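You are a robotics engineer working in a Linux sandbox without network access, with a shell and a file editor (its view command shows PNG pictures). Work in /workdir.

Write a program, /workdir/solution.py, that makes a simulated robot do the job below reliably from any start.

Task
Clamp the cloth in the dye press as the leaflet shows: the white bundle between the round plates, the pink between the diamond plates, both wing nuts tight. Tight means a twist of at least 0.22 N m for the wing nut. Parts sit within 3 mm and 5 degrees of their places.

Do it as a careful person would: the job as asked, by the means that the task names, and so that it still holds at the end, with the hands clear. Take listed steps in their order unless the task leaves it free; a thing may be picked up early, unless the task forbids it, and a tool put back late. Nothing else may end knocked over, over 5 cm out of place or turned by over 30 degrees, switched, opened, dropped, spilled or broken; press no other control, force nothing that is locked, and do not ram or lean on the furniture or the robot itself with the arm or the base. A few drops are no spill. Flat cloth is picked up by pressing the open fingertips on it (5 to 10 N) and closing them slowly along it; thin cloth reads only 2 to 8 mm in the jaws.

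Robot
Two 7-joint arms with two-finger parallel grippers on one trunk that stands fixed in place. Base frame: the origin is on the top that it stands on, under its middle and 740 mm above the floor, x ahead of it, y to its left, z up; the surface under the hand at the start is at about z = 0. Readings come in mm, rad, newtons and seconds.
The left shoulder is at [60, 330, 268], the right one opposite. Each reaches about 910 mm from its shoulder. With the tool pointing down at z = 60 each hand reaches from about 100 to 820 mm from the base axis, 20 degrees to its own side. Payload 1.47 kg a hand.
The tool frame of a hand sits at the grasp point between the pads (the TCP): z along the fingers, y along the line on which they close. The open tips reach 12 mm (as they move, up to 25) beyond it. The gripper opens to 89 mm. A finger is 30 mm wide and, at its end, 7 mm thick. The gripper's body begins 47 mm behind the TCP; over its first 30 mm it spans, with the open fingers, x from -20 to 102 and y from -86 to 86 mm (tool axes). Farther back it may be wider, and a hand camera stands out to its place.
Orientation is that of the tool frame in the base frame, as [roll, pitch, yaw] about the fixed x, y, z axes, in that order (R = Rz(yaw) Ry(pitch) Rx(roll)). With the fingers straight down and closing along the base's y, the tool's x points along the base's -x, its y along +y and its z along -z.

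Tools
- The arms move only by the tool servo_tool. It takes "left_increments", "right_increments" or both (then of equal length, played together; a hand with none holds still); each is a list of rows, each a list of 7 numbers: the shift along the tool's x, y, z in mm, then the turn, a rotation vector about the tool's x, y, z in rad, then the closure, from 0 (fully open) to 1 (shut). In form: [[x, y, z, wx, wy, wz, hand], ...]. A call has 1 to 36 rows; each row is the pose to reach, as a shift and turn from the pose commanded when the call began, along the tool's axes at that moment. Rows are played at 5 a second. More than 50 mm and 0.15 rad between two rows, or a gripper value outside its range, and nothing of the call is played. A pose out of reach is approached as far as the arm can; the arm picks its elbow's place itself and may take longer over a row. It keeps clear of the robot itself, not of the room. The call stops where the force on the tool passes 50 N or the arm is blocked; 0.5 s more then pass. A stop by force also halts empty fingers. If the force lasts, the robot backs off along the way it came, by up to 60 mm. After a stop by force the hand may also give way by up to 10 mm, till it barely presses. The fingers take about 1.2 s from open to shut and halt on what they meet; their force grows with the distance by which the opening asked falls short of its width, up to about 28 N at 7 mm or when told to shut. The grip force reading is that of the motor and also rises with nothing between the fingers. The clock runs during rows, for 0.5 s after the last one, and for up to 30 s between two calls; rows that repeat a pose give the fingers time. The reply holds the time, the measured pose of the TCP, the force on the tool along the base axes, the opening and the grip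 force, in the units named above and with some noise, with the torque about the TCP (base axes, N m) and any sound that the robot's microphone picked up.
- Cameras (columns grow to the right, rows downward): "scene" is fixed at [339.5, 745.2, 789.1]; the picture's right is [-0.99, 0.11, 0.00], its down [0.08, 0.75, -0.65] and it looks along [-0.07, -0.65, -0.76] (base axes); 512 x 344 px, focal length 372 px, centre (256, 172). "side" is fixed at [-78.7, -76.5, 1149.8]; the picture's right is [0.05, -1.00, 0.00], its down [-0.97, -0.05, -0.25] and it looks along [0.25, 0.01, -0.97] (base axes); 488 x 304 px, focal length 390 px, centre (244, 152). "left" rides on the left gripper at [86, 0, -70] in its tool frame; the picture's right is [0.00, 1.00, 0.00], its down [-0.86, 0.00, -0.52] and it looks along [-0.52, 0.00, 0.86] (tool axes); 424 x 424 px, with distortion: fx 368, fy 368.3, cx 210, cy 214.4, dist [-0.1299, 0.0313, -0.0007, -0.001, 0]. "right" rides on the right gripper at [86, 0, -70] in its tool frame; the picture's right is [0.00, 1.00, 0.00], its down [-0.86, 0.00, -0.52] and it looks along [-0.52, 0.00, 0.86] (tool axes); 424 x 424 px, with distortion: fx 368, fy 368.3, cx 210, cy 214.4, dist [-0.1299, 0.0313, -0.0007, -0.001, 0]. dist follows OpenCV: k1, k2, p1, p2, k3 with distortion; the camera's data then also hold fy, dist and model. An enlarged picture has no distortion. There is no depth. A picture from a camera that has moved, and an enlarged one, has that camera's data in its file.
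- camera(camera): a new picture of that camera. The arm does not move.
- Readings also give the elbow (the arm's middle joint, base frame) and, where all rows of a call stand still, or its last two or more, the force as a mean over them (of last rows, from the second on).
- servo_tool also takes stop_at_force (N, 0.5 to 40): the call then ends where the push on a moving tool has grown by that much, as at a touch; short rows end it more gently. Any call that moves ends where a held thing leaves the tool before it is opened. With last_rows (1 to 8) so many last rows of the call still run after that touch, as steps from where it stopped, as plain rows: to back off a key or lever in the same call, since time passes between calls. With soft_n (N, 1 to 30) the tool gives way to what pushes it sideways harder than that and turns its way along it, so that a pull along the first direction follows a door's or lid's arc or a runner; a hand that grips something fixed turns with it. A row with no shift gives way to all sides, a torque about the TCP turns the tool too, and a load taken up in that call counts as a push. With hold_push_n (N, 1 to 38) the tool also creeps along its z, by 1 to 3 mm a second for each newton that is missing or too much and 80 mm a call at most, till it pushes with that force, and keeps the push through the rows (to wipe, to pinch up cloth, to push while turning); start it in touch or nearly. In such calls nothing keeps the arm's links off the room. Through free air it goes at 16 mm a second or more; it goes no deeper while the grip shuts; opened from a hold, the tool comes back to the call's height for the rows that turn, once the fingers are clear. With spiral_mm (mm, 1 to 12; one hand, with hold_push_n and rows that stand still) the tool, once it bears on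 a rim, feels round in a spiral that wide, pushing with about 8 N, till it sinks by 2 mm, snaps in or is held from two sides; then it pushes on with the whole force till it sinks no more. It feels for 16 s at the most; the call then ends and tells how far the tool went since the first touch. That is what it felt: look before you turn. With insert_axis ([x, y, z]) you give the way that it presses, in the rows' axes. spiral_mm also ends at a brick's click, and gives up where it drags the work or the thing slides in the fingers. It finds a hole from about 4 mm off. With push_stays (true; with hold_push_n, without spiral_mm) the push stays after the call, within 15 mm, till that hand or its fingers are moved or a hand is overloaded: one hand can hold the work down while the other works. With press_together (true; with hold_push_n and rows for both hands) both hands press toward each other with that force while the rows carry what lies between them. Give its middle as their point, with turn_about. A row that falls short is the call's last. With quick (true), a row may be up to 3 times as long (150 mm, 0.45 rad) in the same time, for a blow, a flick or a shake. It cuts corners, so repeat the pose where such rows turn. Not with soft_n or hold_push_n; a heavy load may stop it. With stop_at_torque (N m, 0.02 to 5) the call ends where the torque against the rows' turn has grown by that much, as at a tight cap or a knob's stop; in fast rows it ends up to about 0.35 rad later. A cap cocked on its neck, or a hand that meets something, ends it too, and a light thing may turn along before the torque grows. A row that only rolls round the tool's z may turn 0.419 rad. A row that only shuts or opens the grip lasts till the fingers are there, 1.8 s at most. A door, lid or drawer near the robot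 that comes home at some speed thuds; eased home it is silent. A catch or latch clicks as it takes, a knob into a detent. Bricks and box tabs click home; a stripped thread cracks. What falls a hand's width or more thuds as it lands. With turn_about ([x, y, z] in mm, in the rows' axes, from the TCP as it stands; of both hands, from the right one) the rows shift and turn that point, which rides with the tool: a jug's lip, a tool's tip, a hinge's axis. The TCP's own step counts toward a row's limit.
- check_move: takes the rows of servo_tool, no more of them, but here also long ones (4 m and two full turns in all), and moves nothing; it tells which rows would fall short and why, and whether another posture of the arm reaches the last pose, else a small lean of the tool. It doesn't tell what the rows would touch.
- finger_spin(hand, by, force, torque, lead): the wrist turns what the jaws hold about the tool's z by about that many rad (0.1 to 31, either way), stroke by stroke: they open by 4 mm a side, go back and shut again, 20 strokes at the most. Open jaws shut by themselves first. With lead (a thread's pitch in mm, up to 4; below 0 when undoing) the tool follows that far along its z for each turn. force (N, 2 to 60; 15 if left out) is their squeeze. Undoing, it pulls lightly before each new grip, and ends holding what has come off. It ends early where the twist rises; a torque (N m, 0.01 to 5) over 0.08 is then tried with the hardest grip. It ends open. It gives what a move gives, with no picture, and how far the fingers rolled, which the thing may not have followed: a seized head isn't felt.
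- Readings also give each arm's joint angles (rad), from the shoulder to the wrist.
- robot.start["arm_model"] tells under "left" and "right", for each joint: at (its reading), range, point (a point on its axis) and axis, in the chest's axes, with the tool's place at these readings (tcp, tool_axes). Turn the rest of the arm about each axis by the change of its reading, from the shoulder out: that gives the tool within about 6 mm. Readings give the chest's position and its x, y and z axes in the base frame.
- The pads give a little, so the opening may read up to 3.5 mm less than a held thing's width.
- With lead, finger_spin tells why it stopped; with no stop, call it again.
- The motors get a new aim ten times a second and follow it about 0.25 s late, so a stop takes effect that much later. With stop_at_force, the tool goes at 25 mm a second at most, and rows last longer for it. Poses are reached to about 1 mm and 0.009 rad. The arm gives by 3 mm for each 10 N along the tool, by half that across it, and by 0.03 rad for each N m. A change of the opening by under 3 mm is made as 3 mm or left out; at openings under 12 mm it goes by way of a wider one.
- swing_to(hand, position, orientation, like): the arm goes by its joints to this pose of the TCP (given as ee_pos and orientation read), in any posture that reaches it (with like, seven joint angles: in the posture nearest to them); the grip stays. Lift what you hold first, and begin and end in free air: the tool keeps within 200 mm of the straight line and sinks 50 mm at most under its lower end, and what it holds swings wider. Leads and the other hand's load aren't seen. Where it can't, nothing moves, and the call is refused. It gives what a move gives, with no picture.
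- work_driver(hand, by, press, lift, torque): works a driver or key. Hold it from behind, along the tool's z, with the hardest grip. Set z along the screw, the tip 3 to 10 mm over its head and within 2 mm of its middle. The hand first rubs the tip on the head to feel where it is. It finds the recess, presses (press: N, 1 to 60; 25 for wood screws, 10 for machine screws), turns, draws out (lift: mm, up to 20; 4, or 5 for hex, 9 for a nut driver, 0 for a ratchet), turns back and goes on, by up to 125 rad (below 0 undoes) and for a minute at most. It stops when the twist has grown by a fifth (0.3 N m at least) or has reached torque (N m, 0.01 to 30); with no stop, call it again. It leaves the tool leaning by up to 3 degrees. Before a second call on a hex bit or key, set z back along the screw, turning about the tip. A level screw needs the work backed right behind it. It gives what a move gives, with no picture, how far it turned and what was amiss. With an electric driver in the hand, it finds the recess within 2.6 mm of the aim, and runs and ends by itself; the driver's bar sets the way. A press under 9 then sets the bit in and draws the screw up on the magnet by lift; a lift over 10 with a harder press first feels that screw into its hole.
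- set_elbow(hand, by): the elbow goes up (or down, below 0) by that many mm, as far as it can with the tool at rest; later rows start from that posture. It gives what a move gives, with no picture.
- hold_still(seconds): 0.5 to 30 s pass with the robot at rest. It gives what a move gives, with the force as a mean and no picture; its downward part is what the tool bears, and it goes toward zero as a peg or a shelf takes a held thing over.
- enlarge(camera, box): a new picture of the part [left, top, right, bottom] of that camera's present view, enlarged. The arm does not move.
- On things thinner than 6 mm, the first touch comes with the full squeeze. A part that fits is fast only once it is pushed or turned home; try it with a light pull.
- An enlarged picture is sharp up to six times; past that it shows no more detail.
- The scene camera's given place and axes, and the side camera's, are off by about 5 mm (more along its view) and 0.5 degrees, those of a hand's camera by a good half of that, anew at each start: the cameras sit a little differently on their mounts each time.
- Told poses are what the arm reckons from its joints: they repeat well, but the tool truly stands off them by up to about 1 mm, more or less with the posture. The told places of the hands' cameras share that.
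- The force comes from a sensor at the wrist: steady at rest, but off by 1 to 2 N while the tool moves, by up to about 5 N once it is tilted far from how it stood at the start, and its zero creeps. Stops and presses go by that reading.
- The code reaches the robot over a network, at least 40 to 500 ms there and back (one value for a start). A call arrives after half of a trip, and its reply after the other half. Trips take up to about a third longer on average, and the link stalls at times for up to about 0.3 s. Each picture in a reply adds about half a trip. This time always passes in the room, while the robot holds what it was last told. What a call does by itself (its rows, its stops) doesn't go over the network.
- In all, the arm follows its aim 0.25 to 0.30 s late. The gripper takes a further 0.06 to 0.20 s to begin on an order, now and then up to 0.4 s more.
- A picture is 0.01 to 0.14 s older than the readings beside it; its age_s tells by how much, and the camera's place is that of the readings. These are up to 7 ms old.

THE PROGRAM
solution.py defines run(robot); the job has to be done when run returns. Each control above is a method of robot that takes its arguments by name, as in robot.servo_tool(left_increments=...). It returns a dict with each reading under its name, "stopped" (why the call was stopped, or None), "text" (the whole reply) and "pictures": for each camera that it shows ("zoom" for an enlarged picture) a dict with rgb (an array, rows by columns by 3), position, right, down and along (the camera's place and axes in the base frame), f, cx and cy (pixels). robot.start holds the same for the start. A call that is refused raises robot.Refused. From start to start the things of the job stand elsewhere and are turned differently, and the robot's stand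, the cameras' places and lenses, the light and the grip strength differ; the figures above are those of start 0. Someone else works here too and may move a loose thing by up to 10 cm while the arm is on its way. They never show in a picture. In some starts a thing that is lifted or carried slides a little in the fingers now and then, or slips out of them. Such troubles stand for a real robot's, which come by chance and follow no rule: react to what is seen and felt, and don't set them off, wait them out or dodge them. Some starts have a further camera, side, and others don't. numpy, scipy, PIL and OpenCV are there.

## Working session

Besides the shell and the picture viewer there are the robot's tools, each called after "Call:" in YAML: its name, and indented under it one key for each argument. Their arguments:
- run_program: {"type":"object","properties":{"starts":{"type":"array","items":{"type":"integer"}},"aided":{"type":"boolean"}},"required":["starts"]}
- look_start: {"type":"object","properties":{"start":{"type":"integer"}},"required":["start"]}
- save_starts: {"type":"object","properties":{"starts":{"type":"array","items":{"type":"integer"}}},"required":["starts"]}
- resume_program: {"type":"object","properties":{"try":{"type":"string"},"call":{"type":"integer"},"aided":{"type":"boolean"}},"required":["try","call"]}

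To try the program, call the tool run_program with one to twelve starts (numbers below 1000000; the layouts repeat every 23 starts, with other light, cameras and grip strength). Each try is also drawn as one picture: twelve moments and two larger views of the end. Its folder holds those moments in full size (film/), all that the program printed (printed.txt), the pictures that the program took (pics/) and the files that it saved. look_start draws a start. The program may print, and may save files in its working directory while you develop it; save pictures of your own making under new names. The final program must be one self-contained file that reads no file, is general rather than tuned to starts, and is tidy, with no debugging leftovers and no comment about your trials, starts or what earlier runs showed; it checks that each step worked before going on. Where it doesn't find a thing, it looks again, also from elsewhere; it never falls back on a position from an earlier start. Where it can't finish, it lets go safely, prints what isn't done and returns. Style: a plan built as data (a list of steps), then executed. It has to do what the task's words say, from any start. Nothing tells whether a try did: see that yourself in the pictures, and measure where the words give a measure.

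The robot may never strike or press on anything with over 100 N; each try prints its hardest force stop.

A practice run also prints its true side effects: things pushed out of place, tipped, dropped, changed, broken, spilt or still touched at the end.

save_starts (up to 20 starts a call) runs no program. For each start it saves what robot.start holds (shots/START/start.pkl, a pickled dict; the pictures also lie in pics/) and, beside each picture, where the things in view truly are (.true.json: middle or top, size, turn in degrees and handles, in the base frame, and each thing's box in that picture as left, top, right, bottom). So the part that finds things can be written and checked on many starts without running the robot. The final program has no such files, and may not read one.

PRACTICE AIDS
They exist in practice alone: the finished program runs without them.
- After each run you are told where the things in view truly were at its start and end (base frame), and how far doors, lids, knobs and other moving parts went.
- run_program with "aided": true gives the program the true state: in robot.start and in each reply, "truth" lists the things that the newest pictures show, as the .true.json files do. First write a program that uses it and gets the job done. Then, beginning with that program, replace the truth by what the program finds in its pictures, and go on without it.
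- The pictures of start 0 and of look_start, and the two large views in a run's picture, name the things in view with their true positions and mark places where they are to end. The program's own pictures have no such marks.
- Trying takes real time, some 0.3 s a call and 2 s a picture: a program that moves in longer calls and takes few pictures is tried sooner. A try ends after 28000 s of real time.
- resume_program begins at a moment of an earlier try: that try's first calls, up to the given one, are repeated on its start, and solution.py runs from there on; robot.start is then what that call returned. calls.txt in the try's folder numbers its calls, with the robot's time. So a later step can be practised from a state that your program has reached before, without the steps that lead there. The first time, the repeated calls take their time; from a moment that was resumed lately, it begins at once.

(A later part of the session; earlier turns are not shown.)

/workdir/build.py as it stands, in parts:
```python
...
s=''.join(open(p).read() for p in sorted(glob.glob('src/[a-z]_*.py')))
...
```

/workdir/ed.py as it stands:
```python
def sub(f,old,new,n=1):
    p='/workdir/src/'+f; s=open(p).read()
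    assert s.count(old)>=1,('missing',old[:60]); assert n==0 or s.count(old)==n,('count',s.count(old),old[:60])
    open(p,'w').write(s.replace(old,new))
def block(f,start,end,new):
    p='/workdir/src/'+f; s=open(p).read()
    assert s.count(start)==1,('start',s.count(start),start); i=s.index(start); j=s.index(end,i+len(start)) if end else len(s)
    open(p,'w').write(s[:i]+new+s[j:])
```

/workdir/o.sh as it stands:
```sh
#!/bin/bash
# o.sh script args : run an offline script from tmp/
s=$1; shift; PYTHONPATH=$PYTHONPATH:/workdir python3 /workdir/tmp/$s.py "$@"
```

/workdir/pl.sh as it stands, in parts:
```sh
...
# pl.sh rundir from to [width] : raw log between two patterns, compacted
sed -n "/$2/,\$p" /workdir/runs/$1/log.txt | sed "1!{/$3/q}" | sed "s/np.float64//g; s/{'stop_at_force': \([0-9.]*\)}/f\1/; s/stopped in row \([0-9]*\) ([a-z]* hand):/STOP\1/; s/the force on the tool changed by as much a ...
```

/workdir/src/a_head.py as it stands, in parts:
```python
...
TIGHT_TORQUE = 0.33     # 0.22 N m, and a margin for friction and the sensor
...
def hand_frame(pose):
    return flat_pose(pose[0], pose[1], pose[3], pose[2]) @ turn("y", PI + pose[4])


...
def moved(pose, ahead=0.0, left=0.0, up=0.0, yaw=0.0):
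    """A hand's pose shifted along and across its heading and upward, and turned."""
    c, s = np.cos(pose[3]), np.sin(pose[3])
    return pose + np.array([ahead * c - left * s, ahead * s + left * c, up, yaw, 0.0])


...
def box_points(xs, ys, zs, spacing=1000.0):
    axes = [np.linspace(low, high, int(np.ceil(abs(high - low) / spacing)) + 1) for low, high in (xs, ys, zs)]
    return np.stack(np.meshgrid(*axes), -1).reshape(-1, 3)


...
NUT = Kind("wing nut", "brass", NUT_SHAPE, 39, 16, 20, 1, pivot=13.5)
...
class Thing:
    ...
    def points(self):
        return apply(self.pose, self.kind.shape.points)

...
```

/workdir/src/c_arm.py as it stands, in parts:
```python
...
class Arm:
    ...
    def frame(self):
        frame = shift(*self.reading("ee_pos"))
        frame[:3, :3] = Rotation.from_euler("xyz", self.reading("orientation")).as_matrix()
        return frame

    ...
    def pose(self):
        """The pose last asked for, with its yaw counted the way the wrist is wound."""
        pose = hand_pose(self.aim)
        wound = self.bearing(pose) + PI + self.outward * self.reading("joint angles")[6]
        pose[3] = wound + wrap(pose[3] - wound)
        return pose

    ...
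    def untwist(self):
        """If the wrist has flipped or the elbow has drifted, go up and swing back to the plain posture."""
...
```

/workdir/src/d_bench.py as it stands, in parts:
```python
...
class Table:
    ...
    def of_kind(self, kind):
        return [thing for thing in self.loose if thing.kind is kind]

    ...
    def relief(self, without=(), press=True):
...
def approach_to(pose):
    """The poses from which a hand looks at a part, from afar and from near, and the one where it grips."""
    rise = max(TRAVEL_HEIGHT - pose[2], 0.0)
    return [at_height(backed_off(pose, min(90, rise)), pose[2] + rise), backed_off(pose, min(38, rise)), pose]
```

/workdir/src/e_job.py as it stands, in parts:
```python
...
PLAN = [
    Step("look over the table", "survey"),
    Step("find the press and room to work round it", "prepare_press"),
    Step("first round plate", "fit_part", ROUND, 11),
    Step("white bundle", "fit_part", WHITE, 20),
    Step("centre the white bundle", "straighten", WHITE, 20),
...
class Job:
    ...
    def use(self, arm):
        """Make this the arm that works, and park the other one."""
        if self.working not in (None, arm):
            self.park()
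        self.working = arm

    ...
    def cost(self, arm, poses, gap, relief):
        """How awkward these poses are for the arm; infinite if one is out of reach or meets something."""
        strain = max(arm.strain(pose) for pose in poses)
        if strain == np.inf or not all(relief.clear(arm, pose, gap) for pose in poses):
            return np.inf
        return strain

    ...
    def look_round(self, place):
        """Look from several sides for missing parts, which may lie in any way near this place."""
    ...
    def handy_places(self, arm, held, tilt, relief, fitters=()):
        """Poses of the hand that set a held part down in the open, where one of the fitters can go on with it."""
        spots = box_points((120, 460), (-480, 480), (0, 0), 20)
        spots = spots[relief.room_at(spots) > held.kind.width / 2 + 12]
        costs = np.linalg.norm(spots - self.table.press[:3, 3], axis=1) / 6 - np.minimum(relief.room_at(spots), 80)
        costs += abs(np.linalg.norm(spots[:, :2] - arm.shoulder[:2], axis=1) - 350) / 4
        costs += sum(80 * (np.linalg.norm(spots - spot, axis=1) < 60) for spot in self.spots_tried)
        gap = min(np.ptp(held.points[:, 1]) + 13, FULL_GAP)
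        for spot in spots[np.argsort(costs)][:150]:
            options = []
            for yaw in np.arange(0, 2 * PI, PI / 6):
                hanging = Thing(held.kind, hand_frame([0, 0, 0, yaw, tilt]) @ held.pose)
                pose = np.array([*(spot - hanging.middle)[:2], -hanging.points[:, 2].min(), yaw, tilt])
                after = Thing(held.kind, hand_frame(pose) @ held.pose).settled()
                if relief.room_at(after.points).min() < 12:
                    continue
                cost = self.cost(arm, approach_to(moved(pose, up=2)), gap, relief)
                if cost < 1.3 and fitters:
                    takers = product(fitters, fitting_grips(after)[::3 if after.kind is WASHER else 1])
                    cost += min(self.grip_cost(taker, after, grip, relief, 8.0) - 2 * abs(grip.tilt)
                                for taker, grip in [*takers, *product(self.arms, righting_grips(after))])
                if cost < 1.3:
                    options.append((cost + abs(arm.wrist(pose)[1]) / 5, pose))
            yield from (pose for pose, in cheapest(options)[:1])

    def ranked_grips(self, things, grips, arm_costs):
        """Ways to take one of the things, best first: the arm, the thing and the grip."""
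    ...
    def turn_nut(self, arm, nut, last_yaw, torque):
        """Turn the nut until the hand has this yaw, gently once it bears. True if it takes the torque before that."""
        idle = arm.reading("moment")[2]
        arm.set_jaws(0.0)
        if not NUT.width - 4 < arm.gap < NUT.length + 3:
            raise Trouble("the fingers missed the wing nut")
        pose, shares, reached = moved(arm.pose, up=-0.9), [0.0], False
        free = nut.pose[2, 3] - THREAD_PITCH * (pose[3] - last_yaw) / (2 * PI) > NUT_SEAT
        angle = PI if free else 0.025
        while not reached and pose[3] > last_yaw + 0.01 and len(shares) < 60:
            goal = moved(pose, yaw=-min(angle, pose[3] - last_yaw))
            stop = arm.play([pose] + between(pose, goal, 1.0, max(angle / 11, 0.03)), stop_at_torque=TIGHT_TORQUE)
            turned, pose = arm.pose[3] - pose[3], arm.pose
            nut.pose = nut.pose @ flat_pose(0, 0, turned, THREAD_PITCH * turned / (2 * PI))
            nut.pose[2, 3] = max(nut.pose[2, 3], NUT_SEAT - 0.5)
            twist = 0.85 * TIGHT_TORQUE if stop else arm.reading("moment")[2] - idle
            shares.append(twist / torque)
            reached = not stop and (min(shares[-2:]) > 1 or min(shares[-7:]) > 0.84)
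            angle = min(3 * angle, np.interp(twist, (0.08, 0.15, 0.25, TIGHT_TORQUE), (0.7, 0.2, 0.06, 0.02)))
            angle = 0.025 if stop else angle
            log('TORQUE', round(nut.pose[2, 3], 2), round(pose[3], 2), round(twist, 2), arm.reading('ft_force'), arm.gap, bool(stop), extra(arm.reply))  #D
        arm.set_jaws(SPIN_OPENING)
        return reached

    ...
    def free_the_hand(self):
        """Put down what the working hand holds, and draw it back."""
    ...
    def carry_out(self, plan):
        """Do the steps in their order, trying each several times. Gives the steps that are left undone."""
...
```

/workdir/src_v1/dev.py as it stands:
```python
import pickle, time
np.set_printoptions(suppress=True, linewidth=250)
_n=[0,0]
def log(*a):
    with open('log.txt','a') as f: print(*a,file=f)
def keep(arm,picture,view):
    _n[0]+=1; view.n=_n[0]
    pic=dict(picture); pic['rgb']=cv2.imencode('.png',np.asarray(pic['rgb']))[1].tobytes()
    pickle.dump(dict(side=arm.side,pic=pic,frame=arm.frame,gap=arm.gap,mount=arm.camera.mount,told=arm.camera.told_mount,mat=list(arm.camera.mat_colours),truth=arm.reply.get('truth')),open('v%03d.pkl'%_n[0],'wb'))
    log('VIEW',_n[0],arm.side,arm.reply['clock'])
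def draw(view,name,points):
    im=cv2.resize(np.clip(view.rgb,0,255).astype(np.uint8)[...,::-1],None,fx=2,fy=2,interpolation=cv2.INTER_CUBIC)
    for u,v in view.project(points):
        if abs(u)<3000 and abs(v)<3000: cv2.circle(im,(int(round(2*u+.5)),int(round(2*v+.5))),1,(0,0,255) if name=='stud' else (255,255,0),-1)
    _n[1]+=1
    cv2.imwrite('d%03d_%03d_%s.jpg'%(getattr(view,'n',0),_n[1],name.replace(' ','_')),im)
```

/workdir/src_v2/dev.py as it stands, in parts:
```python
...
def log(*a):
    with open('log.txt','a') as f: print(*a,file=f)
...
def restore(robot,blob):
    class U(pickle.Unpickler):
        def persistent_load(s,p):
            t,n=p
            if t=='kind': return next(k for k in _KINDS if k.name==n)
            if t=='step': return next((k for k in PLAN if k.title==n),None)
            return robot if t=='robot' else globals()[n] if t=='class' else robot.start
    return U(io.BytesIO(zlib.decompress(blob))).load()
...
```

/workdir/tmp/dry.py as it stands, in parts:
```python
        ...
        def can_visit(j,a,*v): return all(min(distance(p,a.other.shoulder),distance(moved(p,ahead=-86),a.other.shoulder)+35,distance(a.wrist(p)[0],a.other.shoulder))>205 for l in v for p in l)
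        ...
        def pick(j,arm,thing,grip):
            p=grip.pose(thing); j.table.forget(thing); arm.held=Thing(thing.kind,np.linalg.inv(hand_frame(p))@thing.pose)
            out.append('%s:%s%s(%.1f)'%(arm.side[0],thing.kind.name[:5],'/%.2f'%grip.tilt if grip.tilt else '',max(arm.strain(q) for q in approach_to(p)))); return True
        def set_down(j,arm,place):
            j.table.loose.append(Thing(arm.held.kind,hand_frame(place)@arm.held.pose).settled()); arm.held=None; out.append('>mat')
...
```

```bash
cd /workdir; cat > tmp/e1.py <<'E'
from ed import *
J='e_job.py'
sub(J,'box_points((120, 460), (-480, 480), (0, 0), 20)','box_points((180, 460), (-480, 480), (0, 0), 20)')
sub(J,'''                if cost < 1.3 and fitters:
                    takers = product(fitters, ''','''                if cost < 1.3:
                    takers = product(fitters or self.arms, ''')
sub(J,'spots[np.argsort(costs)][:150]','spots[np.argsort(costs)][:200]')
E
PYTHONPATH=. python3 tmp/e1.py && python3 build.py dev; OMP_NUM_THREADS=1 ./o.sh dry 2>&1 | grep "FAIL\|DRAG\|NOSEAT\|^10" | tr -s ' ' | cut -c1-900; ls runs/021_start9/state_* | sed 's/.*state_//' | sort -n | tail -9 | tr '\n' ' '; cat build.py | sed -n 1,60p
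```

```text
2149 lines 108980 bytes
10 [11] AWKWARD 1.19 TOW [[286.0, -139.0, 118.0], [150.0, -149.0, 118.0]] ['washer', 'wing nut'] {l [340. 140. 2.6]} l:washe>mat AWKWARD 1.19 TOW [[286.0, -139.0, 118.0], [150.0, -149.0, 118.0]] ['wing nut'] {l [388.6 205. 2.1]} l:wing /0.95>mat AWKWARD 1.19 TOW [[286.0, -139.0, 118.0], [150.0, -149.0, 118.0]] [] SLIDE stud left 0.0 by [39.9 2.79 0. ] AWKWARD 0.79 21s l:round>0.1 {r [271. -0.9 4.2]} r:white>mat r:white>0.5 {r [194. -65. 4.2]} r:round>mat r:round>0.4 r:diamo(0.8)>0.3 {r [217.1 -25.1 4.2]} r:pink /-0.25>mat r:pink >0.2 {r [245.3 23.8 4.2]} r:diamo/-0.45(0.7)>mat r:diamo>0.1 r:clamp>0.1 r:washe>0.0 r:washe>0.8 r:wing >0.0 r:wing >0.5
664.5.z 706.8.z 748.5.z 801.6.z 834.7.z 857.9.z 890.3.z 914.6.z 946.0.z import sys,re,glob,base64,os
mode=sys.argv[1]
s=''.join(open(p).read() for p in sorted(glob.glob('src/[a-z]_*.py')))
if mode=='final':
    s=''.join(l for l in s.splitlines(True) if not l.rstrip().endswith('#D'))
    s=s.replace('except self.robot.Refused as refusal:\n            return False','except self.robot.Refused:\n            return False')
else: s+='\n\n'+open('src/dev.py').read()
if mode=='resume':   # build.py resume RUNDIR CLOCK [extra.py]
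    d,clock=sys.argv[2:4]
    s=s.replace('job = Job(robot)','job = restore(robot, base64.b64decode(_STATE))')
    s+='\n_STATE=%r\n'%base64.b64encode(open('runs/%s/state_%s.z'%(d,clock),'rb').read())
    print([l.strip() for l in open('runs/%s/calls.txt'%d) if re.match(r'\d+ [\d.]+ s',l) and abs(float(l.split()[1])-float(clock))<1.2])
for p in sys.argv[2:]:
    if p.endswith('.py'): s+='\n'+open(p).read()
open('solution.py','w').write(s); compile(s,'solution.py','exec'); print(len(s.splitlines()),'lines',len(s),'bytes')
```

```bash
cd /workdir; cat > tmp/x1.py <<'E'
def run(robot):
    from dataclasses import replace
    job = restore(robot, base64.b64decode(_STATE))
    rng = np.random.default_rng(1)
    for k in range(10):
        try:
            if not job.table.of_kind(NUT): job.look_round(job.working.frame[:3, 3])
            nut = job.table.of_kind(NUT)[0]
            either = dict.fromkeys(job.arms, 0.0)
            for arm, thing, grip in job.ranked_grips([nut], righting_grips, either) + job.ranked_grips([nut], shifting_grips, either):
                job.use(arm)
                if job.can_visit(arm, approach_to(grip.pose(thing))): break
            if job.pick(arm, thing, grip):
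                for _ in range(30):
                    place = np.array([rng.uniform(290, 350), rng.uniform(-80, 80), 0, (arm.outward * rng.uniform(0.2, 1.5) if grip.tilt else rng.uniform(0, 6.28)), grip.tilt])
                    place[2] = -Thing(NUT, hand_frame(place) @ arm.held.pose).points[:, 2].min()
                    if job.cost(arm, approach_to(moved(place, up=3)), 52, job.table.relief()) < 1 and job.can_visit(arm, approach_to(place)): break
                job.set_down(arm, place)
            arm.untwist()
        except Trouble as t:
            log('TROUBLE', t); job.free_the_hand()
    job.done |= {s for s in PLAN if s.action == 'straighten'}
    job.carry_out(PLAN)
E
python3 build.py resume 021_start9 834.7 tmp/x1.py
```

```text
['610 834.7 s hold_still', '611 835.0 s camera']
2175 lines 868361 bytes
```

Call:
resume_program:
  try: "021_start9"
  call: 611

```text
start 9: the program ran to its end; ended at 1677 s after 517 calls; force stops 0; side effects: none; picture: runs/023_start9/film.png
truly, at the start (base frame, mm): dye press base middle [145.0, 10.0, 59.0], turned 114.0 degrees; round plate middle [173.0, 233.0, 5.0], turned -97.0 degrees; white cloth bundle middle [353.0, 421.0, 9.0], turned -74.0 degrees; round plate middle [408.0, 191.0, 5.0], turned -59.0 degrees; diamond plate middle [117.0, -191.0, 5.0], turned -98.0 degrees; pink cloth bundle middle [262.0, -448.0, 9.0], turned -89.0 degrees; diamond plate middle [232.0, -227.0, 5.0], turned -80.0 degrees; clamp bar middle [405.0, 3.0, 6.0], turned -75.0 degrees; thick washer middle [442.0, -193.0, 4.0], turned -97.0 degrees; thick washer middle [395.0, -134.0, 4.0], turned -97.0 degrees; wing nut middle [253.0, 83.0, 8.0], turned -95.0 degrees; wing nut middle [277.0, -58.0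, 10.0], turned 28.0 degrees; leaflet middle [597.0, -95.0, 133.0], turned -87.0 degrees; sealed dye tub middle [515.0, -380.0, 42.0], turned -74.0 degrees; sealed dye tub middle [515.0, 380.0, 42.0], turned -101.0 degrees; sealed dye tub middle [355.0, -550.0, 42.0], turned -83.0 degrees
truly, at the end (base frame, mm): dye press base middle [155.0, -11.0, 59.0], turned 111.0 degrees; round plate middle [155.0, -11.0, 42.0], turned -69.0 degrees; white cloth bundle middle [155.0, -11.0, 29.0], turned 111.0 degrees; round plate middle [155.0, -12.0, 16.0], turned -69.0 degrees; diamond plate middle [155.0, -12.0, 78.0], turned 111.0 degrees; pink cloth bundle middle [155.0, -12.0, 65.0], turned 111.0 degrees; diamond plate middle [154.0, -11.0, 51.0], turned -69.0 degrees; clamp bar middle [154.0, -11.0, 89.0], turned -69.0 degrees; thick washer middle [129.0, 52.0, 99.0], turned -48.0 degrees; thick washer middle [178.0, -75.0, 99.0], turned -36.0 degrees; wing nut middle [130.0, 52.0, 113.0], turned -167.0 degrees; wing nut middle [180.0, -75.0, 113.0], turned 66.0 degrees; sealed dye tub middle [355.0, 550.0, 42.0], turned -110.0 degrees; sealed dye tub middle [355.0, -550.0, 42.0], turned -83.0 degrees; wound wool ball middle [335.0, 970.0, 32.0], turned 60.0 degrees
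```

```bash
cd /workdir; grep -B2 "^gripped" runs/023_start9/log.txt | grep -v "^--" | sed "s/np.float64//g; s/{'stop_at_force': \([0-9.]*\)}/f\1/; s/stopped in row \([0-9]*\).*/STOP\1/; s/M \[[^]]*\]//" | tr -s ' ' | awk 'NR%3!=2' | paste - - | cut -c1-200; grep "TROUBLE\|UNTWIST\|STEP" runs/023_start9/log.txt; sed -n '/STEP run the first/,$p' runs/023_start9/log.txt | grep "TORQUE\|STEP\|PRESS" | awk '/STEP/{printf "\n%s\n",$0} /PRESS/{printf "(%s) ",$5} /TORQUE/{if($2<102.9) printf "%s%s ",$4,($0~/True/?"!":"")}'
```

```text
 play l 854.0 8 [318.27 -26.78 24.21 1.08 0.95] err [ 0. -0.2 0.9] F [-1.1 1.9 2. ] gap 50.9 q [-2. -1. 0.6 -1.1] f1.5 	gripped 37.9 37.9 27.1 [-1.3 2.5 4.3]
 play l 894.0 8 [320.52 72.14 24.21 0.39 0.95] err [0.7 0.3 1.3] F [-1.4 1.8 1.4] gap 52.3 q [-0.7 1. 1.6 -3. ] f1.5 STOP7	gripped 37.9 37.9 27.8 [-1.8 2.2 5.1]
 play l 941.9 8 [272.51 76.79 25.49 2.94 0.34] err [ 0.2 -0.5 0.9] F [0.2 0.1 0.1] gap 52.1 q [-0.2 -1.3 0.2 1.8] f1.5 STOP8	gripped 38.4 38.6 28.3 [0.2 0.5 6.7]
 play l 984.5 8 [347.09 -30.29 25.49 0.75 0.34] err [ 0.8 -0.4 1.3] F [-0.4 1. 0.8] gap 50.4 q [ 0. 0.6 0.6 -2.1] f1.5 STOP8	gripped 38.4 38.6 27.9 [-0.3 0.2 3.2]
 play l 1013.0 8 [339.43 -14.9 25.49 0.89 0.34] err [0.4 0.5 1.3] F [-0.4 1. 0.4] gap 50.4 q [ 0.1 0.6 0.6 -2. ] f1.5 STOP8	gripped 38.4 38.6 27.9 [-0.9 1.7 3.3]
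 play l 1041.1 8 [291.23 39.55 25.49 0.9 0.34] err [-0.1 0.3 1.3] F [-0.4 1.2 0.3] gap 50.4 q [ 0.1 0.8 0.5 -2.1] f1.5 STOP7	gripped 38.4 38.6 27.6 [-0.9 1.7 3.5]
 play l 1069.8 8 [311.09 45.98 25.49 0.58 0.34] err [0.2 0.2 1.4] F [-0.7 1.5 0.8] gap 50.4 q [ 0.1 0.5 0.6 -2.3] f1.5 STOP8	gripped 38.4 38.6 27.5 [0. 1.4 3.3]
 play r 1125.9 8 [278.86 40.96 24.21 5.47 0.95] err [ 0.4 -0.1 1.1] F [-0.4 -0.5 -0.4] gap 51.1 q [-2. -0.6 0.6 -1.4] f1.5 STOP8	gripped 37.9 37.9 28.2 [-0.5 -1.3 2.4]
 play r 1155.8 8 [302.05 -37.65 24.21 5.11 0.95] err [ 0.1 -0.8 1.2] F [ 0.2 -1.1 -0.3] gap 52.3 q [-2. -0.6 0.3 -1.4] f1.5 STOP8	gripped 37.9 37.9 27.4 [ 0. -1.2 2.6]
 play r 1185.7 8 [306.61 -0.77 24.21 4.83 0.95] err [ 0.3 -1.2 1.1] F [ 0.7 -1.2 -0.1] gap 52.3 q [-2.1 -0.5 -0.2 -1.3] f1.5 STOP7	gripped 37.9 37.9 28.0 [-0.4 -2.1 2.7]
 play r 1225.7 8 [346.85 37.26 24.21 5.38 0.95] err [0.6 0.6 1.2] F [-0.4 -0.6 -0.5] gap 52.3 q [-0.7 1.4 1.4 -2.7] f1.5 STOP8	gripped 37.9 37.9 26.8 [-0.2 -1.8 2. ]
 play r 1258.8 6 [301.8 -37.85 26.58 4.92 -0. ] err [-0.4 0. 0. ] F [ 0.4 -0.3 -0.6] gap 28.3 q [-0.3 0.1 0.4 -1. ] f5.0 	gripped 16.1 15.6 28.6 [ 0.4 -0.2 -0.4]
UNTWIST left [ 2.349 -1.477 -1.517  1.824 -0.518  1.703 -1.632]
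UNTWISTED [-0.002 -0.675  0.002  2.189  0.002  1.632  0.   ] None
TROUBLE the wing nut slipped out of the fingers
UNTWIST left [ 2.431 -0.78  -1.559  2.152 -0.513  1.04  -1.255]
UNTWISTED [ 0.002 -0.681  0.002  2.192 -0.003  1.628  0.002] None
TROUBLE the wing nut slipped out of the fingers
UNTWIST right [ 2.225 -1.25  -1.621  2.155 -0.354  1.012 -1.435]
UNTWISTED [ 0.003 -0.682  0.     2.194 -0.002  1.627  0.003] None
STEP put on the second wing nut 0 1209.4 16 19:20:18
STEP run the first wing nut down 0 1282.7 19 19:21:50
STEP run the second wing nut down 0 1399.7 20 19:25:39
STEP tighten the first wing nut 0 1568.6 21 19:32:10
STEP tighten the second wing nut 0 1642.6 22 19:35:55
STEP leave the press where it stood 0 1671.6 23 19:37:03
STEP move the hands clear 0 1671.6 23 19:37:03

STEP run the first wing nut down 0 1282.7 19 19:21:50
(114.14) 
STEP run the second wing nut down 0 1399.7 20 19:25:39
(114.1) 0.01 0.03 0.04 0.03 0.03 0.03 0.03 0.11 0.25 0.29 
STEP tighten the first wing nut 0 1568.6 21 19:32:10
(114.13) 0.09 0.09 0.09 0.1 0.1 0.17 0.13 0.18 0.22 0.17 0.28! 0.51 0.28! 0.74 0.71 
STEP tighten the second wing nut 0 1642.6 22 19:35:55
(112.01) 0.12 0.07 0.14 0.28! 0.5 0.28! 0.63 0.65 
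STEP leave the press where it stood 0 1671.6 23 19:37:03

STEP move the hands clear 0 1671.6 23 19:37:03
```

```bash
cd /workdir; grep -n "_TORQUE\|^NUT_SEAT\|^THREAD" src/a_head.py; for r in 023_start9 021_start1 021_start2 021_start11 021_start18 021_start19 021_start23 021_start30; do echo; echo "== $r"; sed -n '/STEP run the first/,$p' runs/$r/log.txt | grep "TORQUE\|STEP\|PRESS" | awk '/STEP/{printf "\n%s%s ",$2,$4} /PRESS/{printf "(%s) ",$5} /TORQUE/{if($4>0.055) printf "%.2f:%s%s ",$2-100,$4,($0~/True/?"!":"")}' | grep -v "^leave\|^move\|^$"; done; grep -h "sound\|crack" runs/02[13]*/log.txt | sed 's/.*sound/sound/' | cut -c1-60 | sort | uniq -c | sort -rn | head
```

```text
24:THREAD_START = 110.0
25:THREAD_PITCH = 1.25
26:NUT_SEAT = 103.0
27:SNUG_TORQUE = 0.14
28:TIGHT_TORQUE = 0.33     # 0.22 N m, and a margin for friction and the sensor

== 023_start9
runfirst (114.14) 
runsecond (114.1) 2.50:0.11 2.50:0.25 2.50:0.29 
tightenfirst (114.13) 3.21:0.06 3.07:0.09 2.94:0.07 2.80:0.09 2.79:0.09 2.79:0.09 2.77:0.1 2.73:0.1 2.62:0.17 2.58:0.13 2.52:0.18 2.50:0.22 2.50:0.17 2.50:0.28! 2.50:0.51 2.50:0.28! 2.50:0.74 2.50:0.71 
tightensecond (112.01) 2.50:0.12 2.50:0.07 2.50:0.14 2.50:0.28! 2.50:0.5 2.50:0.28! 2.50:0.63 2.50:0.65 

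== 021_start1
runfirst (84.42) 
runsecond (84.82) 2.50:0.14 2.50:0.14 2.50:0.15 2.50:0.16 
tightenfirst (85.11) 2.89:0.08 2.75:0.1 2.74:0.12 2.73:0.09 2.54:0.14 2.50:0.15 2.50:0.19 2.50:0.2 2.50:0.24 2.50:0.26 2.50:0.28 2.50:0.28! 2.50:0.62 2.50:0.8 
tightensecond (84.96) 2.50:0.09 2.50:0.06 2.50:0.15 2.50:0.28! 2.50:0.58 2.50:0.65 

== 021_start2
runfirst (98.13) 
runsecond (97.94) 2.50:0.24 2.50:0.22 
tightenfirst (97.56) 3.04:0.06 2.96:0.06 2.96:0.07 2.94:0.07 2.90:0.08 2.76:0.08 2.62:0.14 2.57:0.14 2.51:0.15 2.50:0.14 2.50:0.31 2.50:0.28! 2.50:0.72 2.50:0.83 
tightensecond (97.02) 2.50:0.1 2.50:0.28! 2.50:0.33 2.50:0.52 2.50:0.48 

== 021_start11
runfirst (7.25) 
runsecond (7.56) 2.50:0.28! 2.50:0.2 
tightenfirst (7.16) 3.38:0.06 3.34:0.06 3.20:0.06 3.07:0.06 2.93:0.07 2.79:0.08 2.78:0.08 2.77:0.11 2.72:0.12 2.64:0.11 2.54:0.14 2.50:0.16 2.50:0.22 2.50:0.3 2.50:0.57 2.50:0.87 
tightensecond (7.17) 2.50:0.09 2.50:0.28! 2.50:0.35 2.50:0.63 

== 021_start18
runfirst (73.73) 
runsecond (73.76) 2.50:0.17 2.50:0.2 
tightenfirst (73.65) 2.80:0.09 2.65:0.07 2.65:0.1 2.50:0.19 2.50:0.24 2.50:0.2 2.50:0.32 2.50:0.34 2.50:0.2 2.50:0.37 2.50:0.29 2.50:0.4 2.50:0.3 2.50:0.27 2.50:0.62 2.50:0.65 
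tightensecond (71.17) 2.50:0.12 2.50:0.08 2.50:0.06 2.50:0.28! 2.50:0.18 2.50:0.28! 2.50:0.28! 2.50:0.28! 2.50:0.4 2.50:0.63 

== 021_start19
runfirst (92.12) 
runsecond (91.86) 2.50:0.08 2.50:0.26 2.50:0.27 
tightenfirst (91.7) 3.05:0.07 2.77:0.12 2.64:0.15 2.63:0.12 2.62:0.16 2.58:0.18 2.55:0.19 2.52:0.2 2.50:0.09 2.50:0.28! 2.50:0.67 2.50:0.28! 2.50:0.28! 2.50:0.28! 2.50:0.59 2.50:0.59 
tightensecond (90.16) 2.50:0.12 2.50:0.06 2.50:0.09 2.50:0.14 2.50:0.33 2.50:0.54 2.50:0.63 

== 021_start23
runfirst (-1.83) 
runsecond (-1.66) 2.59:0.23 2.57:0.19 
tightenfirst (-1.86) 2.66:0.07 2.65:0.08 2.65:0.09 2.59:0.19 2.56:0.21 2.53:0.33 2.53:0.3 2.52:0.46 2.52:0.43 
tightensecond (-1.68) 2.56:0.11 2.55:0.07 2.50:0.28! 2.50:0.12 2.50:0.46 2.50:0.46 

== 021_start30
runfirst (95.67) 
runsecond (95.69) 2.50:0.11 2.50:0.12 2.50:0.21 2.50:0.25 
tightenfirst (95.67) 3.44:0.06 3.43:0.06 3.38:0.07 3.25:0.08 3.11:0.07 2.97:0.1 2.86:0.11 2.82:0.1 2.82:0.08 2.80:0.07 2.76:0.12 2.67:0.13 2.61:0.17 2.57:0.24 2.56:0.38 2.55:0.39 
tightensecond (95.52) 2.50:0.12 2.50:0.11 2.50:0.31 2.50:0.28! 2.50:0.44 2.50:0.28! 2.50:0.46 2.50:0.77 
```

```bash
cd /workdir; cat > tmp/e1.py <<'E'
from ed import *
J='e_job.py'
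sub(J,'''            reached = not stop and (min(shares[-2:]) > 1 or min(shares[-7:]) > 0.84)
            angle = min(3 * angle, np.interp(twist, (0.08, 0.15, 0.25, TIGHT_TORQUE), (0.7, 0.2, 0.06, 0.02)))
''','''            reached = not stop and any(min(shares[-count:]) > share for count, share in ((1, 1.5), (2, 1.2), (7, 0.84)))
            angle = min(3 * angle, np.interp(twist, (0.08, 0.15, 0.25, 0.4), (0.7, 0.2, 0.05, 0.012)))
''')
E
PYTHONPATH=. python3 tmp/e1.py && python3 build.py dev; grep -il "thud" runs/*/log.txt | head -3; grep -ih "thud" runs/*/log.txt | head -2 | sed 's/.*gap//'
```

```text
2149 lines 109008 bytes
runs/021_start18/log.txt
runs/021_start19/log.txt
runs/023_start9/log.txt
 31.6 q7 -0.353  stopped in row 3 (left hand): the held thing left the tool; the commanded pose is now the  heard: thud
 18.5 q7 0.194  stopped in row 22 (right hand): the held thing left the tool; the commanded pose is now th heard: thud
```

Call:
run_program:
  starts: [8,10,21,5,13,15,16,17]

```text
start 8: the program ran to its end; ended at 1442 s after 888 calls; force stops 0; side effects: none; picture: runs/024_start8/film.png
truly, at the start (base frame, mm): dye press base middle [156.0, 68.0, 59.0], turned -72.0 degrees; round plate middle [165.0, 287.0, 5.0], turned -93.0 degrees; white cloth bundle middle [162.0, 437.0, 9.0], turned -38.0 degrees; round plate middle [295.0, 268.0, 5.0], turned -102.0 degrees; diamond plate middle [106.0, -154.0, 5.0], turned -82.0 degrees; pink cloth bundle middle [302.0, -352.0, 9.0], turned -91.0 degrees; diamond plate middle [232.0, -177.0, 5.0], turned -102.0 degrees; clamp bar middle [335.0, -140.0, 6.0], turned 80.0 degrees; thick washer middle [340.0, 74.0, 4.0], turned -33.0 degrees; thick washer middle [267.0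, 69.0, 4.0], turned 24.0 degrees; wing nut middle [311.0, 131.0, 10.0], turned 9.0 degrees; wing nut middle [271.0, 29.0, 10.0], turned 4.0 degrees; leaflet middle [526.0, -31.0, 133.0], turned -95.0 degrees; sealed dye tub middle [465.0, 430.0, 42.0], turned -101.0 degrees; sealed dye tub middle [465.0, -330.0, 42.0], turned -74.0 degrees
truly, at the end (base frame, mm): dye press base middle [156.0, 68.0, 59.0], turned -72.0 degrees; round plate middle [156.0, 68.0, 42.0], turned -72.0 degrees; white cloth bundle middle [155.0, 69.0, 29.0], turned 108.0 degrees; round plate middle [155.0, 68.0, 15.0], turned -72.0 degrees; diamond plate middle [156.0, 69.0, 78.0], turned -72.0 degrees; pink cloth bundle middle [157.0, 68.0, 65.0], turned 108.0 degrees; diamond plate middle [157.0, 68.0, 51.0], turned -72.0 degrees; clamp bar middle [156.0, 69.0, 89.0], turned 108.0 degrees; thick washer middle [134.0, 133.0, 99.0], turned -35.0 degrees; thick washer middle [177.0, 4.0, 99.0], turned 40.0 degrees; wing nut middle [134.0, 133.0, 113.0], turned 75.0 degrees; wing nut middle [177.0, 4.0, 113.0], turned 101.0 degrees; sealed dye tub middle [305.0, 600.0, 42.0], turned -110.0 degrees; sealed dye tub middle [305.0, -500.0, 42.0], turned -83.0 degrees
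pink bundle: the pink bundle slipped out of the fingers
run the second wing nut down: the wing nut is not on its stud

start 10: the program ran to its end; ended at 1234 s after 880 calls; force stops 0; side effects: none; picture: runs/024_start10/film.png
truly, at the start (base frame, mm): dye press base middle [178.0, -147.0, 59.0], turned -176.0 degrees; round plate middle [144.0, 14.0, 5.0], turned -67.0 degrees; white cloth bundle middle [208.0, 204.0, 9.0], turned 23.0 degrees; round plate middle [269.0, 7.0, 5.0], turned -72.0 degrees; diamond plate middle [171.0, -348.0, 5.0], turned -70.0 degrees; pink cloth bundle middle [183.0, -499.0, 9.0], turned -52.0 degrees; diamond plate middle [284.0, -401.0, 5.0], turned -95.0 degrees; clamp bar middle [407.0, -345.0, 6.0], turned 117.0 degrees; thick washer middle [311.0, -109.0, 4.0], turned 68.0 degrees; thick washer middle [391.0, 55.0, 4.0], turned 28.0 degrees; wing nut middle [397.0, -203.0, 10.0], turned 16.0 degrees; wing nut middle [315.0, -183.0, 8.0], turned 144.0 degrees; sealed dye tub middle [515.0, 180.0, 42.0], turned -101.0 degrees; leaflet middle [589.0, -173.0, 133.0], turned -87.0 degrees; sealed dye tub middle [515.0, -580.0, 42.0], turned -74.0 degrees; sealed dye tub middle [355.0, -750.0, 42.0], turned -83.0 degrees
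truly, at the end (base frame, mm): dye press base middle [213.0, -145.0, 59.0], turned -174.0 degrees; round plate middle [214.0, -144.0, 42.0], turned 6.0 degrees; white cloth bundle middle [215.0, -145.0, 29.0], turned 6.0 degrees; round plate middle [214.0, -145.0, 16.0], turned 6.0 degrees; diamond plate middle [213.0, -145.0, 78.0], turned 6.0 degrees; pink cloth bundle middle [213.0, -144.0, 65.0], turned 7.0 degrees; diamond plate middle [214.0, -145.0, 51.0], turned 7.0 degrees; clamp bar middle [214.0, -144.0, 89.0], turned -173.0 degrees; thick washer middle [281.0, -137.0, 99.0], turned 108.0 degrees; thick washer middle [146.0, -151.0, 99.0], turned 68.0 degrees; wing nut middle [281.0, -137.0, 113.0], turned -30.0 degrees; wing nut middle [146.0, -153.0, 113.0], turned -84.0 degrees; sealed dye tub middle [355.0, -750.0, 42.0], turned -83.0 degrees; wound wool ball middle [335.0, 770.0, 32.0], turned 60.0 degrees; sealed dye tub middle [515.0, -580.0, 42.0], turned -74.0 degrees

start 21: the program ran to its end; ended at 1248 s after 827 calls; force stops 0; side effects: none; picture: runs/024_start21/film.png
truly, at the start (base frame, mm): dye press base middle [196.0, -84.0, 59.0], turned -100.0 degrees; round plate middle [154.0, 126.0, 5.0], turned -106.0 degrees; white cloth bundle middle [224.0, 297.0, 9.0], turned -55.0 degrees; round plate middle [283.0, 132.0, 5.0], turned -90.0 degrees; diamond plate middle [169.0, -330.0, 5.0], turned -77.0 degrees; pink cloth bundle middle [196.0, -478.0, 9.0], turned -89.0 degrees; diamond plate middle [300.0, -328.0, 5.0], turned -94.0 degrees; clamp bar middle [416.0, -221.0, 6.0], turned 90.0 degrees; thick washer middle [381.0, 68.0, 4.0], turned -73.0 degrees; thick washer middle [307.0, -164.0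, 4.0], turned -78.0 degrees; wing nut middle [336.0, 7.0, 8.0], turned 23.0 degrees; wing nut middle [318.0, -57.0, 10.0], turned -25.0 degrees; sealed dye tub middle [515.0, -480.0, 42.0], turned -74.0 degrees; leaflet middle [562.0, -109.0, 133.0], turned -95.0 degrees; sealed dye tub middle [515.0, 280.0, 42.0], turned -101.0 degrees; sealed dye tub middle [355.0, -650.0, 42.0], turned -83.0 degrees
truly, at the end (base frame, mm): dye press base middle [196.0, -84.0, 59.0], turned -101.0 degrees; round plate middle [196.0, -84.0, 42.0], turned -101.0 degrees; white cloth bundle middle [196.0, -83.0, 29.0], turned 79.0 degrees; round plate middle [196.0, -84.0, 16.0], turned -101.0 degrees; diamond plate middle [196.0, -84.0, 78.0], turned 79.0 degrees; pink cloth bundle middle [195.0, -85.0, 65.0], turned 79.0 degrees; diamond plate middle [196.0, -84.0, 51.0], turned -101.0 degrees; clamp bar middle [196.0, -84.0, 89.0], turned 79.0 degrees; thick washer middle [209.0, -17.0, 99.0], turned -88.0 degrees; thick washer middle [182.0, -150.0, 99.0], turned -80.0 degrees; wing nut middle [209.0, -17.0, 113.0], turned 168.0 degrees; wing nut middle [183.0, -151.0, 113.0], turned -78.0 degrees; sealed dye tub middle [355.0, -650.0, 42.0], turned -83.0 degrees; sealed dye tub middle [355.0, 450.0, 42.0], turned -110.0 degrees

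start 5: the program ran to its end; ended at 982 s after 720 calls; force stops 0; side effects: none; picture: runs/024_start5/film.png
truly, at the start (base frame, mm): dye press base middle [227.0, 0.0, 59.0], turned -90.0 degrees; round plate middle [215.0, 209.0, 5.0], turned -99.0 degrees; white cloth bundle middle [277.0, 397.0, 9.0], turned -133.0 degrees; round plate middle [365.0, 221.0, 5.0], turned -123.0 degrees; diamond plate middle [90.0, -130.0, 5.0], turned -110.0 degrees; pink cloth bundle middle [338.0, -399.0, 9.0], turned 135.0 degrees; diamond plate middle [333.0, -217.0, 5.0], turned -69.0 degrees; clamp bar middle [105.0, 110.0, 6.0], turned -84.0 degrees; thick washer middle [370.0, 106.0, 4.0], turned 6.0 degrees; thick washer middle [322.0, 91.0, 4.0], turned -17.0 degrees; wing nut middle [354.0, 41.0, 10.0], turned 10.0 degrees; wing nut middle [335.0, -17.0, 8.0], turned 116.0 degrees; leaflet middle [519.0, -99.0, 133.0], turned -85.0 degrees; sealed dye tub middle [515.0, 380.0, 42.0], turned -101.0 degrees; sealed dye tub middle [515.0, -380.0, 42.0], turned -74.0 degrees
truly, at the end (base frame, mm): dye press base middle [226.0, 1.0, 59.0], turned -91.0 degrees; round plate middle [226.0, 1.0, 42.0], turned -91.0 degrees; white cloth bundle middle [227.0, 2.0, 29.0], turned 89.0 degrees; round plate middle [227.0, 1.0, 16.0], turned -91.0 degrees; diamond plate middle [225.0, 0.0, 78.0], turned 89.0 degrees; pink cloth bundle middle [226.0, 0.0, 65.0], turned -91.0 degrees; diamond plate middle [226.0, 2.0, 51.0], turned -91.0 degrees; clamp bar middle [225.0, 1.0, 89.0], turned -91.0 degrees; thick washer middle [223.0, -66.0, 99.0], turned -8.0 degrees; thick washer middle [227.0, 68.0, 99.0], turned -50.0 degrees; wing nut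 middle [224.0, -67.0, 113.0], turned -69.0 degrees; wing nut middle [227.0, 69.0, 113.0], turned 43.0 degrees; sealed dye tub middle [355.0, 550.0, 42.0], turned -110.0 degrees; sealed dye tub middle [355.0, -550.0, 42.0], turned -83.0 degrees; wound wool ball middle [335.0, 970.0, 32.0], turned 60.0 degrees

start 13: the program ran to its end; ended at 821 s after 563 calls; force stops 0; side effects: none; picture: runs/024_start13/film.png
truly, at the start (base frame, mm): dye press base middle [173.0, 36.0, 59.0], turned -80.0 degrees; round plate middle [158.0, 265.0, 5.0], turned -85.0 degrees; white cloth bundle middle [158.0, 514.0, 9.0], turned 30.0 degrees; round plate middle [265.0, 269.0, 5.0], turned -103.0 degrees; diamond plate middle [86.0, -173.0, 5.0], turned -115.0 degrees; pink cloth bundle middle [217.0, -322.0, 9.0], turned -105.0 degrees; diamond plate middle [226.0, -172.0, 5.0], turned -94.0 degrees; clamp bar middle [366.0, -55.0, 6.0], turned 82.0 degrees; thick washer middle [51.0, 130.0, 4.0], turned -70.0 degrees; thick washer middle [83.0, 81.0, 4.0], turned -8.0 degrees; wing nut middle [318.0, 101.0, 10.0], turned -30.0 degrees; wing nut middle [292.0, -19.0, 10.0], turned -22.0 degrees; leaflet middle [545.0, 2.0, 133.0], turned -89.0 degrees; sealed dye tub middle [465.0, 430.0, 42.0], turned -101.0 degrees; sealed dye tub middle [465.0, -330.0, 42.0], turned -74.0 degrees; sealed dye tub middle [305.0, 600.0, 42.0], turned -110.0 degrees
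truly, at the end (base frame, mm): dye press base middle [173.0, 36.0, 59.0], turned -80.0 degrees; round plate middle [173.0, 35.0, 42.0], turned 100.0 degrees; white cloth bundle middle [173.0, 35.0, 29.0], turned -80.0 degrees; round plate middle [172.0, 36.0, 15.0], turned -80.0 degrees; diamond plate middle [172.0, 36.0, 78.0], turned -81.0 degrees; pink cloth bundle middle [173.0, 35.0, 65.0], turned -80.0 degrees; diamond plate middle [173.0, 36.0, 51.0], turned -80.0 degrees; clamp bar middle [173.0, 36.0, 89.0], turned 100.0 degrees; thick washer middle [184.0, -30.0, 99.0], turned -157.0 degrees; thick washer middle [37.0, 126.0, 4.0], turned -7.0 degrees; wing nut middle [318.0, 101.0, 10.0], turned -30.0 degrees; wing nut middle [292.0, -19.0, 10.0], turned -22.0 degrees; sealed dye tub middle [305.0, 600.0, 42.0], turned -110.0 degrees
second washer: the right arm was stopped: it fell short
second washer: the right arm was stopped: it fell short
second washer: the right arm was stopped: it fell short
second washer: the right arm was stopped: it fell short
giving up: the right arm was stopped: it fell short
giving up: the right arm finds no way
Not done: second washer; put on the first wing nut; put on the second wing nut; run the first wing nut down; run the second wing nut down; tighten the first wing nut; tighten the second wing nut; leave the press where it stood; move the hands clear

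start 15: the program ran to its end; ended at 1061 s after 747 calls; force stops 0; side effects: none; picture: runs/024_start15/film.png
truly, at the start (base frame, mm): dye press base middle [187.0, 77.0, 59.0], turned 86.0 degrees; round plate middle [181.0, 309.0, 5.0], turned 68.0 degrees; white cloth bundle middle [194.0, 503.0, 9.0], turned -90.0 degrees; round plate middle [314.0, 283.0, 5.0], turned -100.0 degrees; diamond plate middle [150.0, -130.0, 5.0], turned -117.0 degrees; pink cloth bundle middle [199.0, -312.0, 9.0], turned -57.0 degrees; diamond plate middle [373.0, -118.0, 5.0], turned -115.0 degrees; clamp bar middle [370.0, 100.0, 6.0], turned -90.0 degrees; thick washer middle [474.0, 245.0, 4.0], turned 133.0 degrees; thick washer middle [436.0, 95.0, 4.0], turned -9.0 degrees; wing nut middle [300.0, 111.0, 8.0], turned -1.0 degrees; wing nut middle [294.0, 0.0, 10.0], turned -4.0 degrees; sealed dye tub middle [515.0, 480.0, 42.0], turned -101.0 degrees; leaflet middle [618.0, 74.0, 133.0], turned -90.0 degrees; sealed dye tub middle [515.0, -280.0, 42.0], turned -74.0 degrees; sealed dye tub middle [605.0, 650.0, 42.0], turned -92.0 degrees
truly, at the end (base frame, mm): dye press base middle [187.0, 77.0, 59.0], turned 85.0 degrees; round plate middle [188.0, 77.0, 42.0], turned -95.0 degrees; white cloth bundle middle [188.0, 78.0, 29.0], turned 85.0 degrees; round plate middle [188.0, 77.0, 16.0], turned -94.0 degrees; diamond plate middle [187.0, 77.0, 78.0], turned 85.0 degrees; pink cloth bundle middle [187.0, 76.0, 65.0], turned 85.0 degrees; diamond plate middle [187.0, 77.0, 51.0], turned -95.0 degrees; clamp bar middle [187.0, 78.0, 89.0], turned -95.0 degrees; thick washer middle [192.0, 145.0, 99.0], turned 134.0 degrees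; thick washer middle [180.0, 10.0, 99.0], turned -49.0 degrees; wing nut middle [193.0, 145.0, 113.0], turned 174.0 degrees; wing nut middle [182.0, 10.0, 113.0], turned -71.0 degrees; sealed dye tub middle [355.0, 650.0, 42.0], turned -110.0 degrees; sealed dye tub middle [355.0, -450.0, 42.0], turned -83.0 degrees

start 16: the program ran to its end; ended at 1113 s after 778 calls; force stops 0; side effects: none; picture: runs/024_start16/film.png
truly, at the start (base frame, mm): dye press base middle [170.0, -14.0, 59.0], turned -61.0 degrees; round plate middle [224.0, 232.0, 5.0], turned -88.0 degrees; white cloth bundle middle [264.0, 400.0, 9.0], turned -41.0 degrees; round plate middle [295.0, 215.0, 5.0], turned -90.0 degrees; diamond plate middle [168.0, -213.0, 5.0], turned -82.0 degrees; pink cloth bundle middle [252.0, -348.0, 9.0], turned -90.0 degrees; diamond plate middle [315.0, -177.0, 5.0], turned -87.0 degrees; clamp bar middle [413.0, -114.0, 6.0], turned -108.0 degrees; thick washer middle [25.0, 197.0, 4.0], turned -81.0 degrees; thick washer middle [360.0, 107.0, 4.0], turned 154.0 degrees; wing nut middle [322.0, 40.0, 10.0], turned -19.0 degrees; wing nut middle [304.0, -38.0, 8.0], turned -163.0 degrees; sealed dye tub middle [515.0, -380.0, 42.0], turned -74.0 degrees; leaflet middle [600.0, 58.0, 133.0], turned -94.0 degrees; sealed dye tub middle [515.0, 380.0, 42.0], turned -101.0 degrees; sealed dye tub middle [355.0, -550.0, 42.0], turned -83.0 degrees
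truly, at the end (base frame, mm): dye press base middle [170.0, -14.0, 59.0], turned -61.0 degrees; round plate middle [171.0, -13.0, 42.0], turned -61.0 degrees; white cloth bundle middle [170.0, -14.0, 29.0], turned -61.0 degrees; round plate middle [170.0, -13.0, 16.0], turned -61.0 degrees; diamond plate middle [171.0, -14.0, 78.0], turned -61.0 degrees; pink cloth bundle middle [171.0, -13.0, 65.0], turned -61.0 degrees; diamond plate middle [171.0, -13.0, 51.0], turned -61.0 degrees; clamp bar middle [170.0, -14.0, 89.0], turned -61.0 degrees; thick washer middle [137.0, 45.0, 99.0], turned -77.0 degrees; thick washer middle [203.0, -74.0, 99.0], turned 173.0 degrees; wing nut middle [203.0, -73.0, 113.0], turned -25.0 degrees; wing nut middle [137.0, 46.0, 113.0], turned -172.0 degrees; sealed dye tub middle [355.0, -550.0, 42.0], turned -83.0 degrees; sealed dye tub middle [355.0, 550.0, 42.0], turned -110.0 degrees; wound wool ball middle [335.0, 970.0, 32.0], turned 60.0 degrees

start 17: the program ran to its end; ended at 1149 s after 831 calls; force stops 0; side effects: none; picture: runs/024_start17/film.png
truly, at the start (base frame, mm): dye press base middle [170.0, -7.0, 59.0], turned -89.0 degrees; round plate middle [211.0, 191.0, 5.0], turned -90.0 degrees; white cloth bundle middle [268.0, 429.0, 9.0], turned 59.0 degrees; round plate middle [326.0, 232.0, 5.0], turned -99.0 degrees; diamond plate middle [203.0, -206.0, 5.0], turned 81.0 degrees; pink cloth bundle middle [268.0, -421.0, 9.0], turned -103.0 degrees; diamond plate middle [322.0, -253.0, 5.0], turned -72.0 degrees; clamp bar middle [399.0, -31.0, 6.0], turned -81.0 degrees; thick washer middle [16.0, 223.0, 4.0], turned -145.0 degrees; thick washer middle [437.0, 163.0, 4.0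], turned -100.0 degrees; wing nut middle [298.0, 102.0, 8.0], turned -82.0 degrees; wing nut middle [309.0, -9.0, 10.0], turned -22.0 degrees; leaflet middle [579.0, -66.0, 133.0], turned -86.0 degrees; sealed dye tub middle [515.0, -380.0, 42.0], turned -74.0 degrees; sealed dye tub middle [515.0, 380.0, 42.0], turned -101.0 degrees; sealed dye tub middle [355.0, 550.0, 42.0], turned -110.0 degrees
truly, at the end (base frame, mm): dye press base middle [169.0, -7.0, 59.0], turned -88.0 degrees; round plate middle [169.0, -6.0, 42.0], turned -89.0 degrees; white cloth bundle middle [171.0, -7.0, 29.0], turned -88.0 degrees; round plate middle [169.0, -7.0, 16.0], turned 92.0 degrees; diamond plate middle [169.0, -7.0, 78.0], turned -89.0 degrees; pink cloth bundle middle [169.0, -8.0, 65.0], turned 92.0 degrees; diamond plate middle [170.0, -7.0, 51.0], turned 91.0 degrees; clamp bar middle [169.0, -7.0, 89.0], turned -89.0 degrees; thick washer middle [167.0, 61.0, 99.0], turned 179.0 degrees; thick washer middle [170.0, -74.0, 99.0], turned -100.0 degrees; wing nut middle [168.0, 61.0, 113.0], turned 170.0 degrees; wing nut middle [171.0, -75.0, 113.0], turned -33.0 degrees; sealed dye tub middle [355.0, -550.0, 42.0], turned -83.0 degrees; sealed dye tub middle [355.0, 550.0, 42.0], turned -110.0 degrees; wound wool ball middle [335.0, 970.0, 32.0], turned 60.0 degrees
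```

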